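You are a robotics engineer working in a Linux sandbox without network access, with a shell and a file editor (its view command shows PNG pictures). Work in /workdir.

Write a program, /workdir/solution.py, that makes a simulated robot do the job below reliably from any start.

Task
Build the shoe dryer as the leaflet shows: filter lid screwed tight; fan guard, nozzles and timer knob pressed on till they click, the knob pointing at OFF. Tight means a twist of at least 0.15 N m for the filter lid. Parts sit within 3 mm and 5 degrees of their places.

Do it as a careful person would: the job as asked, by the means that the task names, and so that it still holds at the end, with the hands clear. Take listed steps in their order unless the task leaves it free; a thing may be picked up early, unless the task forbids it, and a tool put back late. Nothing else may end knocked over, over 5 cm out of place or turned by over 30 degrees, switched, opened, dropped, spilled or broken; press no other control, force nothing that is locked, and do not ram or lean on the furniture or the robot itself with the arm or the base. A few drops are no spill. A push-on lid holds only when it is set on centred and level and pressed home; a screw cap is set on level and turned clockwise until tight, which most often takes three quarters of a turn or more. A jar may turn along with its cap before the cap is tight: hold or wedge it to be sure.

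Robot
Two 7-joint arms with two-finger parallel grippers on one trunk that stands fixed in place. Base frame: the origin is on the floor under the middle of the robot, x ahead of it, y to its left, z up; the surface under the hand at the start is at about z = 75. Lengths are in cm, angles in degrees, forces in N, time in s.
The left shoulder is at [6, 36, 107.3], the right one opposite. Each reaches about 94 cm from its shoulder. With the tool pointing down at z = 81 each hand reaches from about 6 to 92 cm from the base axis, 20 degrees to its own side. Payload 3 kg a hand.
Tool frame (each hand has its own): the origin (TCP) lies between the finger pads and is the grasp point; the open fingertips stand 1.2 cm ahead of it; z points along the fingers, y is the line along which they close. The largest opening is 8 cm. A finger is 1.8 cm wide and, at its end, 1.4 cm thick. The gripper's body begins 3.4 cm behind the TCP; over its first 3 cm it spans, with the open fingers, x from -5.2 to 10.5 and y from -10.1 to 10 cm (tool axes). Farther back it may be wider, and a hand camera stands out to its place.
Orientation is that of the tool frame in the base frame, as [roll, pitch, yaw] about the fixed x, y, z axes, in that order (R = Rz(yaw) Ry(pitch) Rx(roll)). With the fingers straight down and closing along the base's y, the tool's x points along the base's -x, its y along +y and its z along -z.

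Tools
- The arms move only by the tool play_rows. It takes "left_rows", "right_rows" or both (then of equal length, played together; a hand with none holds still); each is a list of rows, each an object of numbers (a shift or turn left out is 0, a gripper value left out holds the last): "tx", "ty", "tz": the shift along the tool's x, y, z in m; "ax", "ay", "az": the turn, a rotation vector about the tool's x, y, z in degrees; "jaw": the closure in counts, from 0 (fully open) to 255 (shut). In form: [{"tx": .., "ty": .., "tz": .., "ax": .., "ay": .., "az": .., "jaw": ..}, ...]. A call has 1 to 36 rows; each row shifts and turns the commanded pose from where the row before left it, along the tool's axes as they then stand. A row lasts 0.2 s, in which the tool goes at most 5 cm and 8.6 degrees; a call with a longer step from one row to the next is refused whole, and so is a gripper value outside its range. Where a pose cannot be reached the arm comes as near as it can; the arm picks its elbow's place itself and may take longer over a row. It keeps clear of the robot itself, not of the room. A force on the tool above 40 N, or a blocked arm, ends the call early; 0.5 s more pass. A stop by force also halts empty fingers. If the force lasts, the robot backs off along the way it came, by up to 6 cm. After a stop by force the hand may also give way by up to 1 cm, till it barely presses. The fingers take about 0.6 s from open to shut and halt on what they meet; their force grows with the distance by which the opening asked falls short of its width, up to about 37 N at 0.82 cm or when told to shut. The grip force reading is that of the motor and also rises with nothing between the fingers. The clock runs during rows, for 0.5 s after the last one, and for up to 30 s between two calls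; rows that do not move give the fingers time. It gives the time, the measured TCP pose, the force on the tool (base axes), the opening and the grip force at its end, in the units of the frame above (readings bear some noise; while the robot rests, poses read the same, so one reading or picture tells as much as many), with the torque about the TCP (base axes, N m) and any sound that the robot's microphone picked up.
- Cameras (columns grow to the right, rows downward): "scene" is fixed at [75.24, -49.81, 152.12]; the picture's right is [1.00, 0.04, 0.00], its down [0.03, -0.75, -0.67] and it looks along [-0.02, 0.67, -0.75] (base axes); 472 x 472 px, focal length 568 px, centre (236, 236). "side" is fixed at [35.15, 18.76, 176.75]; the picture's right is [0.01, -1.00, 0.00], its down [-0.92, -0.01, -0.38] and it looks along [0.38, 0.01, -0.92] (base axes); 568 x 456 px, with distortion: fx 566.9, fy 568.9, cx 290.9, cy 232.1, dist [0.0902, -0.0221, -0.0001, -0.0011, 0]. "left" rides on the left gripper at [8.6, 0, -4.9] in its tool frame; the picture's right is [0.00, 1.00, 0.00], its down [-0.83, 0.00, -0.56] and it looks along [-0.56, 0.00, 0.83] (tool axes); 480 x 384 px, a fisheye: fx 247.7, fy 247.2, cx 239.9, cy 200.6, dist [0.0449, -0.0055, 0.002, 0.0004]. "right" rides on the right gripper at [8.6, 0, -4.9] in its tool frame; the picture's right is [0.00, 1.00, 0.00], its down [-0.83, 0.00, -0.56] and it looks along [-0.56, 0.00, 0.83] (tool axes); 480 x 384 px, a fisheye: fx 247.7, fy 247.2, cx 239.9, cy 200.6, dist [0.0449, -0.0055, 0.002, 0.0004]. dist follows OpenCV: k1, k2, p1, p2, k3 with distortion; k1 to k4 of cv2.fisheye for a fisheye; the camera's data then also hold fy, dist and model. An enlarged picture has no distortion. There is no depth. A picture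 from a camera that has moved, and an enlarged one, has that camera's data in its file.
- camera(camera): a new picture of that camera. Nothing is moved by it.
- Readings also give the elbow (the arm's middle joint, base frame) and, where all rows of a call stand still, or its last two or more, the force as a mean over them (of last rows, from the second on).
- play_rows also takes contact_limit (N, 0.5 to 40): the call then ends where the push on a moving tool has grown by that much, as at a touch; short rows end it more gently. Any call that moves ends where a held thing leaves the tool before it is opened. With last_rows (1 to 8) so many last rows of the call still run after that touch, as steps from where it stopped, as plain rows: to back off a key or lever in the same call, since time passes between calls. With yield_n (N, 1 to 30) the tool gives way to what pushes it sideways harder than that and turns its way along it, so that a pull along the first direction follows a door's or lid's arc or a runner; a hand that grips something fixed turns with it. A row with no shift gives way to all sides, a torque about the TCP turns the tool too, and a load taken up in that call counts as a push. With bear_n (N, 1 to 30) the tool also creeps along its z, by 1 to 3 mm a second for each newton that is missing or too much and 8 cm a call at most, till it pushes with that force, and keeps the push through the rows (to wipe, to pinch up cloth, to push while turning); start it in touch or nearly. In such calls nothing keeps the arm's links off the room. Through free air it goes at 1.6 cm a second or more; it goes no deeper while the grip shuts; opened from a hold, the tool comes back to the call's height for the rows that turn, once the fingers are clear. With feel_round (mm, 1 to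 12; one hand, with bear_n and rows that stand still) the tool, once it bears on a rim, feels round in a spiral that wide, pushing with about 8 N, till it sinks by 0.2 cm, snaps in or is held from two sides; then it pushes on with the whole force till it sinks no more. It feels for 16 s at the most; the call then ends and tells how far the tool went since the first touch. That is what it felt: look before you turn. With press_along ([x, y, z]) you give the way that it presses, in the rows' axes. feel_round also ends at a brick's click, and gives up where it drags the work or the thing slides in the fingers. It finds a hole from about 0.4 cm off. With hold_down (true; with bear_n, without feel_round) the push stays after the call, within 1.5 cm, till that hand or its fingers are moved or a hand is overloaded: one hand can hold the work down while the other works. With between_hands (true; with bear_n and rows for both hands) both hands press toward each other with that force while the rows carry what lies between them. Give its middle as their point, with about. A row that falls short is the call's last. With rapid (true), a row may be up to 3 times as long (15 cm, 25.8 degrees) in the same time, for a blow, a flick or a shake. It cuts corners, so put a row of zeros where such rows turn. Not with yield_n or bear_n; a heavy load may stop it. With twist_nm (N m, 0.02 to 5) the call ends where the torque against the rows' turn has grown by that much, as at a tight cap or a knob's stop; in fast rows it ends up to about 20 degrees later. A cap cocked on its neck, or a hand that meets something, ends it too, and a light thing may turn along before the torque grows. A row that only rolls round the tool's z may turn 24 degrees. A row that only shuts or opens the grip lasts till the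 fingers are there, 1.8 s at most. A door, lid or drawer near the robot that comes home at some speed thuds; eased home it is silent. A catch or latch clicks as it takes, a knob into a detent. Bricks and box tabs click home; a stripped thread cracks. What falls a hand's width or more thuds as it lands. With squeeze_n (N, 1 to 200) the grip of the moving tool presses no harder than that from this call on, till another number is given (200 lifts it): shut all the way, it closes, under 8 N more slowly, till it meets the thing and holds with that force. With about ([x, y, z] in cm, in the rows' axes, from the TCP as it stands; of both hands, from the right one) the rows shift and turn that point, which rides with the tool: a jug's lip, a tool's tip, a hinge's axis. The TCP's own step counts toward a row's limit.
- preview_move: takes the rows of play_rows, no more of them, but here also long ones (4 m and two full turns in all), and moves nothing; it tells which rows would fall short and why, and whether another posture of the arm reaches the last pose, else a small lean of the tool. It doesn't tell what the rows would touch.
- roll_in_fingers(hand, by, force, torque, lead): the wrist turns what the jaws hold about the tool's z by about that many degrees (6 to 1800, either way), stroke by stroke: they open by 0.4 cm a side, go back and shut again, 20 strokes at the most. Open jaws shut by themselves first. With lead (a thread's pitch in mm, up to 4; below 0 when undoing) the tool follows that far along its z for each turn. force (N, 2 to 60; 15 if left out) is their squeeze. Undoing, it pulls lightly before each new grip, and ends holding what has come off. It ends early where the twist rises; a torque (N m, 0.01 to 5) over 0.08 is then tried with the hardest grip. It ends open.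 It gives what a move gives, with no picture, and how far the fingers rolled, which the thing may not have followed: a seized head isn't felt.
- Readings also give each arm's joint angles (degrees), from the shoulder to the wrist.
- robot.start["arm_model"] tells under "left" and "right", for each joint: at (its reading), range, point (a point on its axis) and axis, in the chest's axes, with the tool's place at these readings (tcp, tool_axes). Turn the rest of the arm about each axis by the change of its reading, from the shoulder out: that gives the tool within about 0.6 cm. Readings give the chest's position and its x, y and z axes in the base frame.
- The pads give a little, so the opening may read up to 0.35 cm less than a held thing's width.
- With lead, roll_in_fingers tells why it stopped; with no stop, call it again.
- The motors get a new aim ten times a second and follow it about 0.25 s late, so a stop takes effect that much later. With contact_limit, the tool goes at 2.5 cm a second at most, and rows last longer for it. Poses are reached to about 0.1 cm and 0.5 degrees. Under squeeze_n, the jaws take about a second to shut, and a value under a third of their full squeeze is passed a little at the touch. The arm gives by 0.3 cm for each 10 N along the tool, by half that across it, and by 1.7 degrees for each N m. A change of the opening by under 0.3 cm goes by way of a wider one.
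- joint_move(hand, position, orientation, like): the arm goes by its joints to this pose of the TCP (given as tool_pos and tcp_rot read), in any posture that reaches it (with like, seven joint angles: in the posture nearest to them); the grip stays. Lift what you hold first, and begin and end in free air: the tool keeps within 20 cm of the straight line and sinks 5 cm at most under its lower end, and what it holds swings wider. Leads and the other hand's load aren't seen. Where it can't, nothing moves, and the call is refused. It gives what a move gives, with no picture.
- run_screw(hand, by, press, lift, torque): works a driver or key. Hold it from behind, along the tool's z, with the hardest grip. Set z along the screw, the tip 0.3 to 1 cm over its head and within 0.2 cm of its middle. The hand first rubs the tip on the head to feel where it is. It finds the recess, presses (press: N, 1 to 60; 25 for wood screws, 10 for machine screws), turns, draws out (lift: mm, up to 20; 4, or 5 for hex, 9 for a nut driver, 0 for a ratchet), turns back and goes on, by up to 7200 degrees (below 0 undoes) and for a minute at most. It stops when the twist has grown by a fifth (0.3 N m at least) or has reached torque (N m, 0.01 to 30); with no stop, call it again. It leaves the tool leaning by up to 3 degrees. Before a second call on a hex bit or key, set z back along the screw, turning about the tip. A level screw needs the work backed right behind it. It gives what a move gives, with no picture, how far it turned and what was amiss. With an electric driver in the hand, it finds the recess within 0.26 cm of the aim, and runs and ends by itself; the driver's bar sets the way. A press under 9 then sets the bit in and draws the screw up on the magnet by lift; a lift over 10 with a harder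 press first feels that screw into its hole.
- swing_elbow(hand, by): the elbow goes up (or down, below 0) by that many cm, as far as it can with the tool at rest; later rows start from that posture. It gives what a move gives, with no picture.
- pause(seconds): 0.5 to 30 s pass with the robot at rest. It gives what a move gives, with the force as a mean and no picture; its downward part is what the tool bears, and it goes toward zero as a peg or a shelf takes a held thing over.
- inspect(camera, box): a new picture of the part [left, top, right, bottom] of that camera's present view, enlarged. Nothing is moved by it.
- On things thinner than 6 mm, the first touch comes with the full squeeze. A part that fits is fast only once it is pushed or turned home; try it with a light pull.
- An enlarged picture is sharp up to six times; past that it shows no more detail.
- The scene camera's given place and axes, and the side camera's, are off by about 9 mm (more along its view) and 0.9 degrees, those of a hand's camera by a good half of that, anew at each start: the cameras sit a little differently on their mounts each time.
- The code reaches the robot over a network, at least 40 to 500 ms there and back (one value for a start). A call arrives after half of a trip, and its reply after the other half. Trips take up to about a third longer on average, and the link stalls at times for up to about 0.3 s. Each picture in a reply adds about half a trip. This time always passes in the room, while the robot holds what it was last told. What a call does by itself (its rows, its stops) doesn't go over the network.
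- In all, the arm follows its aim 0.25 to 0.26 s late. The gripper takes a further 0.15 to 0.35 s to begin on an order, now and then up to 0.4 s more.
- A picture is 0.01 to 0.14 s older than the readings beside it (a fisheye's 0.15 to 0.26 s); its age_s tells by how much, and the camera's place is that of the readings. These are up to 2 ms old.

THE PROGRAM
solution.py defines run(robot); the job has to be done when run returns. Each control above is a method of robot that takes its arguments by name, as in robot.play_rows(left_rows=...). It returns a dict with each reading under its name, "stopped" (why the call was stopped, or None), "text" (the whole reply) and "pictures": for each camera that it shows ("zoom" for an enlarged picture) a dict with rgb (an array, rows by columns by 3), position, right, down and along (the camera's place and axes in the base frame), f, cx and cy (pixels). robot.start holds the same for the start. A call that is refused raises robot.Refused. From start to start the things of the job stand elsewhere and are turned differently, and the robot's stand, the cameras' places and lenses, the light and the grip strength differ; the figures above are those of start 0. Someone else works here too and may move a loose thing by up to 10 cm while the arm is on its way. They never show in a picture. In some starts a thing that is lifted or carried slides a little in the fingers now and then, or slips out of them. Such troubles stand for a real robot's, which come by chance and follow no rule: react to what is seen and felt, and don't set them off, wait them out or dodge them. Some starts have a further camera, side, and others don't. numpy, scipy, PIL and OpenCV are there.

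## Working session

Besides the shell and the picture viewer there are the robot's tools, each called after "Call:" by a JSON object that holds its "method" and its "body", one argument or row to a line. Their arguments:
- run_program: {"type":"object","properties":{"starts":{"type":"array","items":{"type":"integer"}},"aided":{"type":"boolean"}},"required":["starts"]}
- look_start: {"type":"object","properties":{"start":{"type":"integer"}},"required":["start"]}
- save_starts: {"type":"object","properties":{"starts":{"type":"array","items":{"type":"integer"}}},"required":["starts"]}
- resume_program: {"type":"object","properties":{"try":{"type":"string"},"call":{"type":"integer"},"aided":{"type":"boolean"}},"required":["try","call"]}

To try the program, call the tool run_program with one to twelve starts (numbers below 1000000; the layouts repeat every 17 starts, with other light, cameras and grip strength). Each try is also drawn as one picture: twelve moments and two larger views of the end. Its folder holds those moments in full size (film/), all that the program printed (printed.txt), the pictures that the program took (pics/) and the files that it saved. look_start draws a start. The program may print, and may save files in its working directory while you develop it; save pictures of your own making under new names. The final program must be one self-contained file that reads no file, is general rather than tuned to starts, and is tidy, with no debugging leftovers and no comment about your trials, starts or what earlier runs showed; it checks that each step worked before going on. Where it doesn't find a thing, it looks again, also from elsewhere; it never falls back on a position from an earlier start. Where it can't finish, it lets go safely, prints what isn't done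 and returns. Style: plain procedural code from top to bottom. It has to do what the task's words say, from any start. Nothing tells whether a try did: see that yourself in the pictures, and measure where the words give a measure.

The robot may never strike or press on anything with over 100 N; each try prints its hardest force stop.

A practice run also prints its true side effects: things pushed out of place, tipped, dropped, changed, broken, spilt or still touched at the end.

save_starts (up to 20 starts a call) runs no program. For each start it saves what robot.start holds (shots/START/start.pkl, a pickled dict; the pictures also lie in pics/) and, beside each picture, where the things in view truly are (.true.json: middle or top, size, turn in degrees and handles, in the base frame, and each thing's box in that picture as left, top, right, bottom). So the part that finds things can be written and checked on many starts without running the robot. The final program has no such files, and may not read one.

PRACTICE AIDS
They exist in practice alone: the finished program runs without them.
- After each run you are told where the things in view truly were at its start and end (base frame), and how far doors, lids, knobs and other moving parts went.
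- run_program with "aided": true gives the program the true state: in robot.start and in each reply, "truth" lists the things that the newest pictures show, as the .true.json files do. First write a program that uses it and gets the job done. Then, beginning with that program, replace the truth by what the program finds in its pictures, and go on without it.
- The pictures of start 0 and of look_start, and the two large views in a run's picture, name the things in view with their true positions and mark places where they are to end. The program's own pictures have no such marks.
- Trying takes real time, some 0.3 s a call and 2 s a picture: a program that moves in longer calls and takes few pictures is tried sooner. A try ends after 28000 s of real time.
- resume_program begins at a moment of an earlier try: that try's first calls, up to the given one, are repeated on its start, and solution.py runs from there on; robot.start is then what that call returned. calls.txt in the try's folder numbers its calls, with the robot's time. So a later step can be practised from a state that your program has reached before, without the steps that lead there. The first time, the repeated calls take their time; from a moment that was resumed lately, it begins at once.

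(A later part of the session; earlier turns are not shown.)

```bash
cd /workdir && sed -n 1415,1492p solution.py; for d in runs/021_*; do echo -n "$d: "; grep -c roll_in $d/calls.txt; done
```

```text
    S.base_known = False
    raise Mishap(f"the {S.held.part.kind} did not find its way on")


def press_home(hand, goal):
    """Pushes the held part down till it clicks or, if it has no catch, bears on its seat."""
    kind = S.held.part.kind
    join, S.engaged = JOINS[kind], True
    for force in (min(join.push, 8), join.push, join.push, join.push + 4, join.push + 7):
        if above_seat(hand, goal) > 0.9:
            shift_by(hand, -above_seat(hand, goal) * UP, 4)
        bear(hand, force, yield_n=3)
        if S.clicked if join.clicks else above_seat(hand, goal) < 0.4 and S.reply[hand + "_contact_force"][2] > 2.5:
            return
    raise Mishap(f"the {kind} did not go home")


def screw_tight(hand):
    """Turns the lid till the twist rises. If that comes early, the lid is cocked and is undone."""
    wrist, rolled, tight = S.reply[hand + "_joint angles"][6], 0, False
    while not tight and rolled < 2500:
        tight = "twist" in (act("roll_in_fingers", hand=hand, by=1800, force=20, torque=0.25, lead=1.25) or "")
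        rolled += abs(S.reply["fingers rolled"]) + 1
    if not tight or rolled < 600:
        act("roll_in_fingers", hand=hand, by=-1800, force=20, lead=-1.25)
    hold, S.held = S.held, None
    play(hand, [{"jaw": jaw(7)}])
    play(hand, [{"az": SIDES[hand] * (S.reply[hand + "_joint angles"][6] - wrist) / 15}] * 15)
    if not tight or rolled < 600:
        doubt(hold.part, "did not get tight")
    S.held = hold


def finish(pick, goal):
    """Seats the held part, lets go and checks it. A knob is turned to OFF if it points beside it."""
    hand, part, join = pick.hand, pick.part, JOINS[pick.part.kind]
    seat = on_deck(goal.place, join.seat - LID_TRAVEL * (part.kind == "lid"))
    for _ in range(6):
        if part.kind != "collar":
            press_home(hand, goal)
        if part.kind == "lid":
            screw_tight(hand)
        position, pick.axes = tool(hand)
        pic = let_go(hand)
        found, off = fit([pic], part.kind, seat, UP, np.eye(3) * 0.1, np.eye(3)[:2] * 0.001), 0
        if found.share < join.shows or np.linalg.norm(found.foot - seat) > 0.5:
            doubt(part, "is not in its place")
        part.foot, part.axis, part.level = seat, UP, seat[2]
        if part.kind == "knob":
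            part.arrow = read_arrow(pic, found.foot, UP)[0]
            off = np.degrees(np.arctan2(np.cross(part.arrow, goal.arrow)[2], dot(part.arrow, goal.arrow)))
        if abs(off) < 2.5 and (S.clicked or not join.clicks):
            part.place = goal.place
            S.base_known = np.linalg.norm((found.foot - seat)[:2]) < 0.22
            return
        close_on(pick, position)
        steps = int(min(abs(off), 20)) + 1
        row = dict(zip(("ax", "ay", "az"), map(float, tool(hand)[1][2] * np.clip(off, -20, 20) / steps)))
        play(hand, [row] * steps, contact_limit=12)
    raise Mishap(f"the {part.kind} did not stay as it should")


def transfer(plan, goal):
    """Takes a part and either fits it or, where the plan says so, sets it aside."""
    pick, hand = plan.pick, plan.pick.hand
    S.tried.append(pick)
    take(pick)
    if plan.goal is goal and threaded(pick.part, goal) and above_seat(hand, goal) < goal.entry - 0.3:
        return finish(pick, goal)
    go(hand, tool(hand)[0] + HOVER * UP, pick.axes, step=1.0)
    if plan.goal is not goal:
        return put_aside(hand, plan.goal)
    engage(hand, goal, carry(hand, goal))
    finish(pick, goal)


def withdraw():
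    """Gets the working hand up and empty, whatever it was doing."""
runs/021_start10210: 1
runs/021_start11911: 1
runs/021_start13612: 1
runs/021_start15313: 1
runs/021_start17014: 1
runs/021_start1705: 1
runs/021_start18715: 1
runs/021_start20416: 1
runs/021_start3406: 1
runs/021_start5107: 1
runs/021_start6808: 1
runs/021_start8509: 1
```

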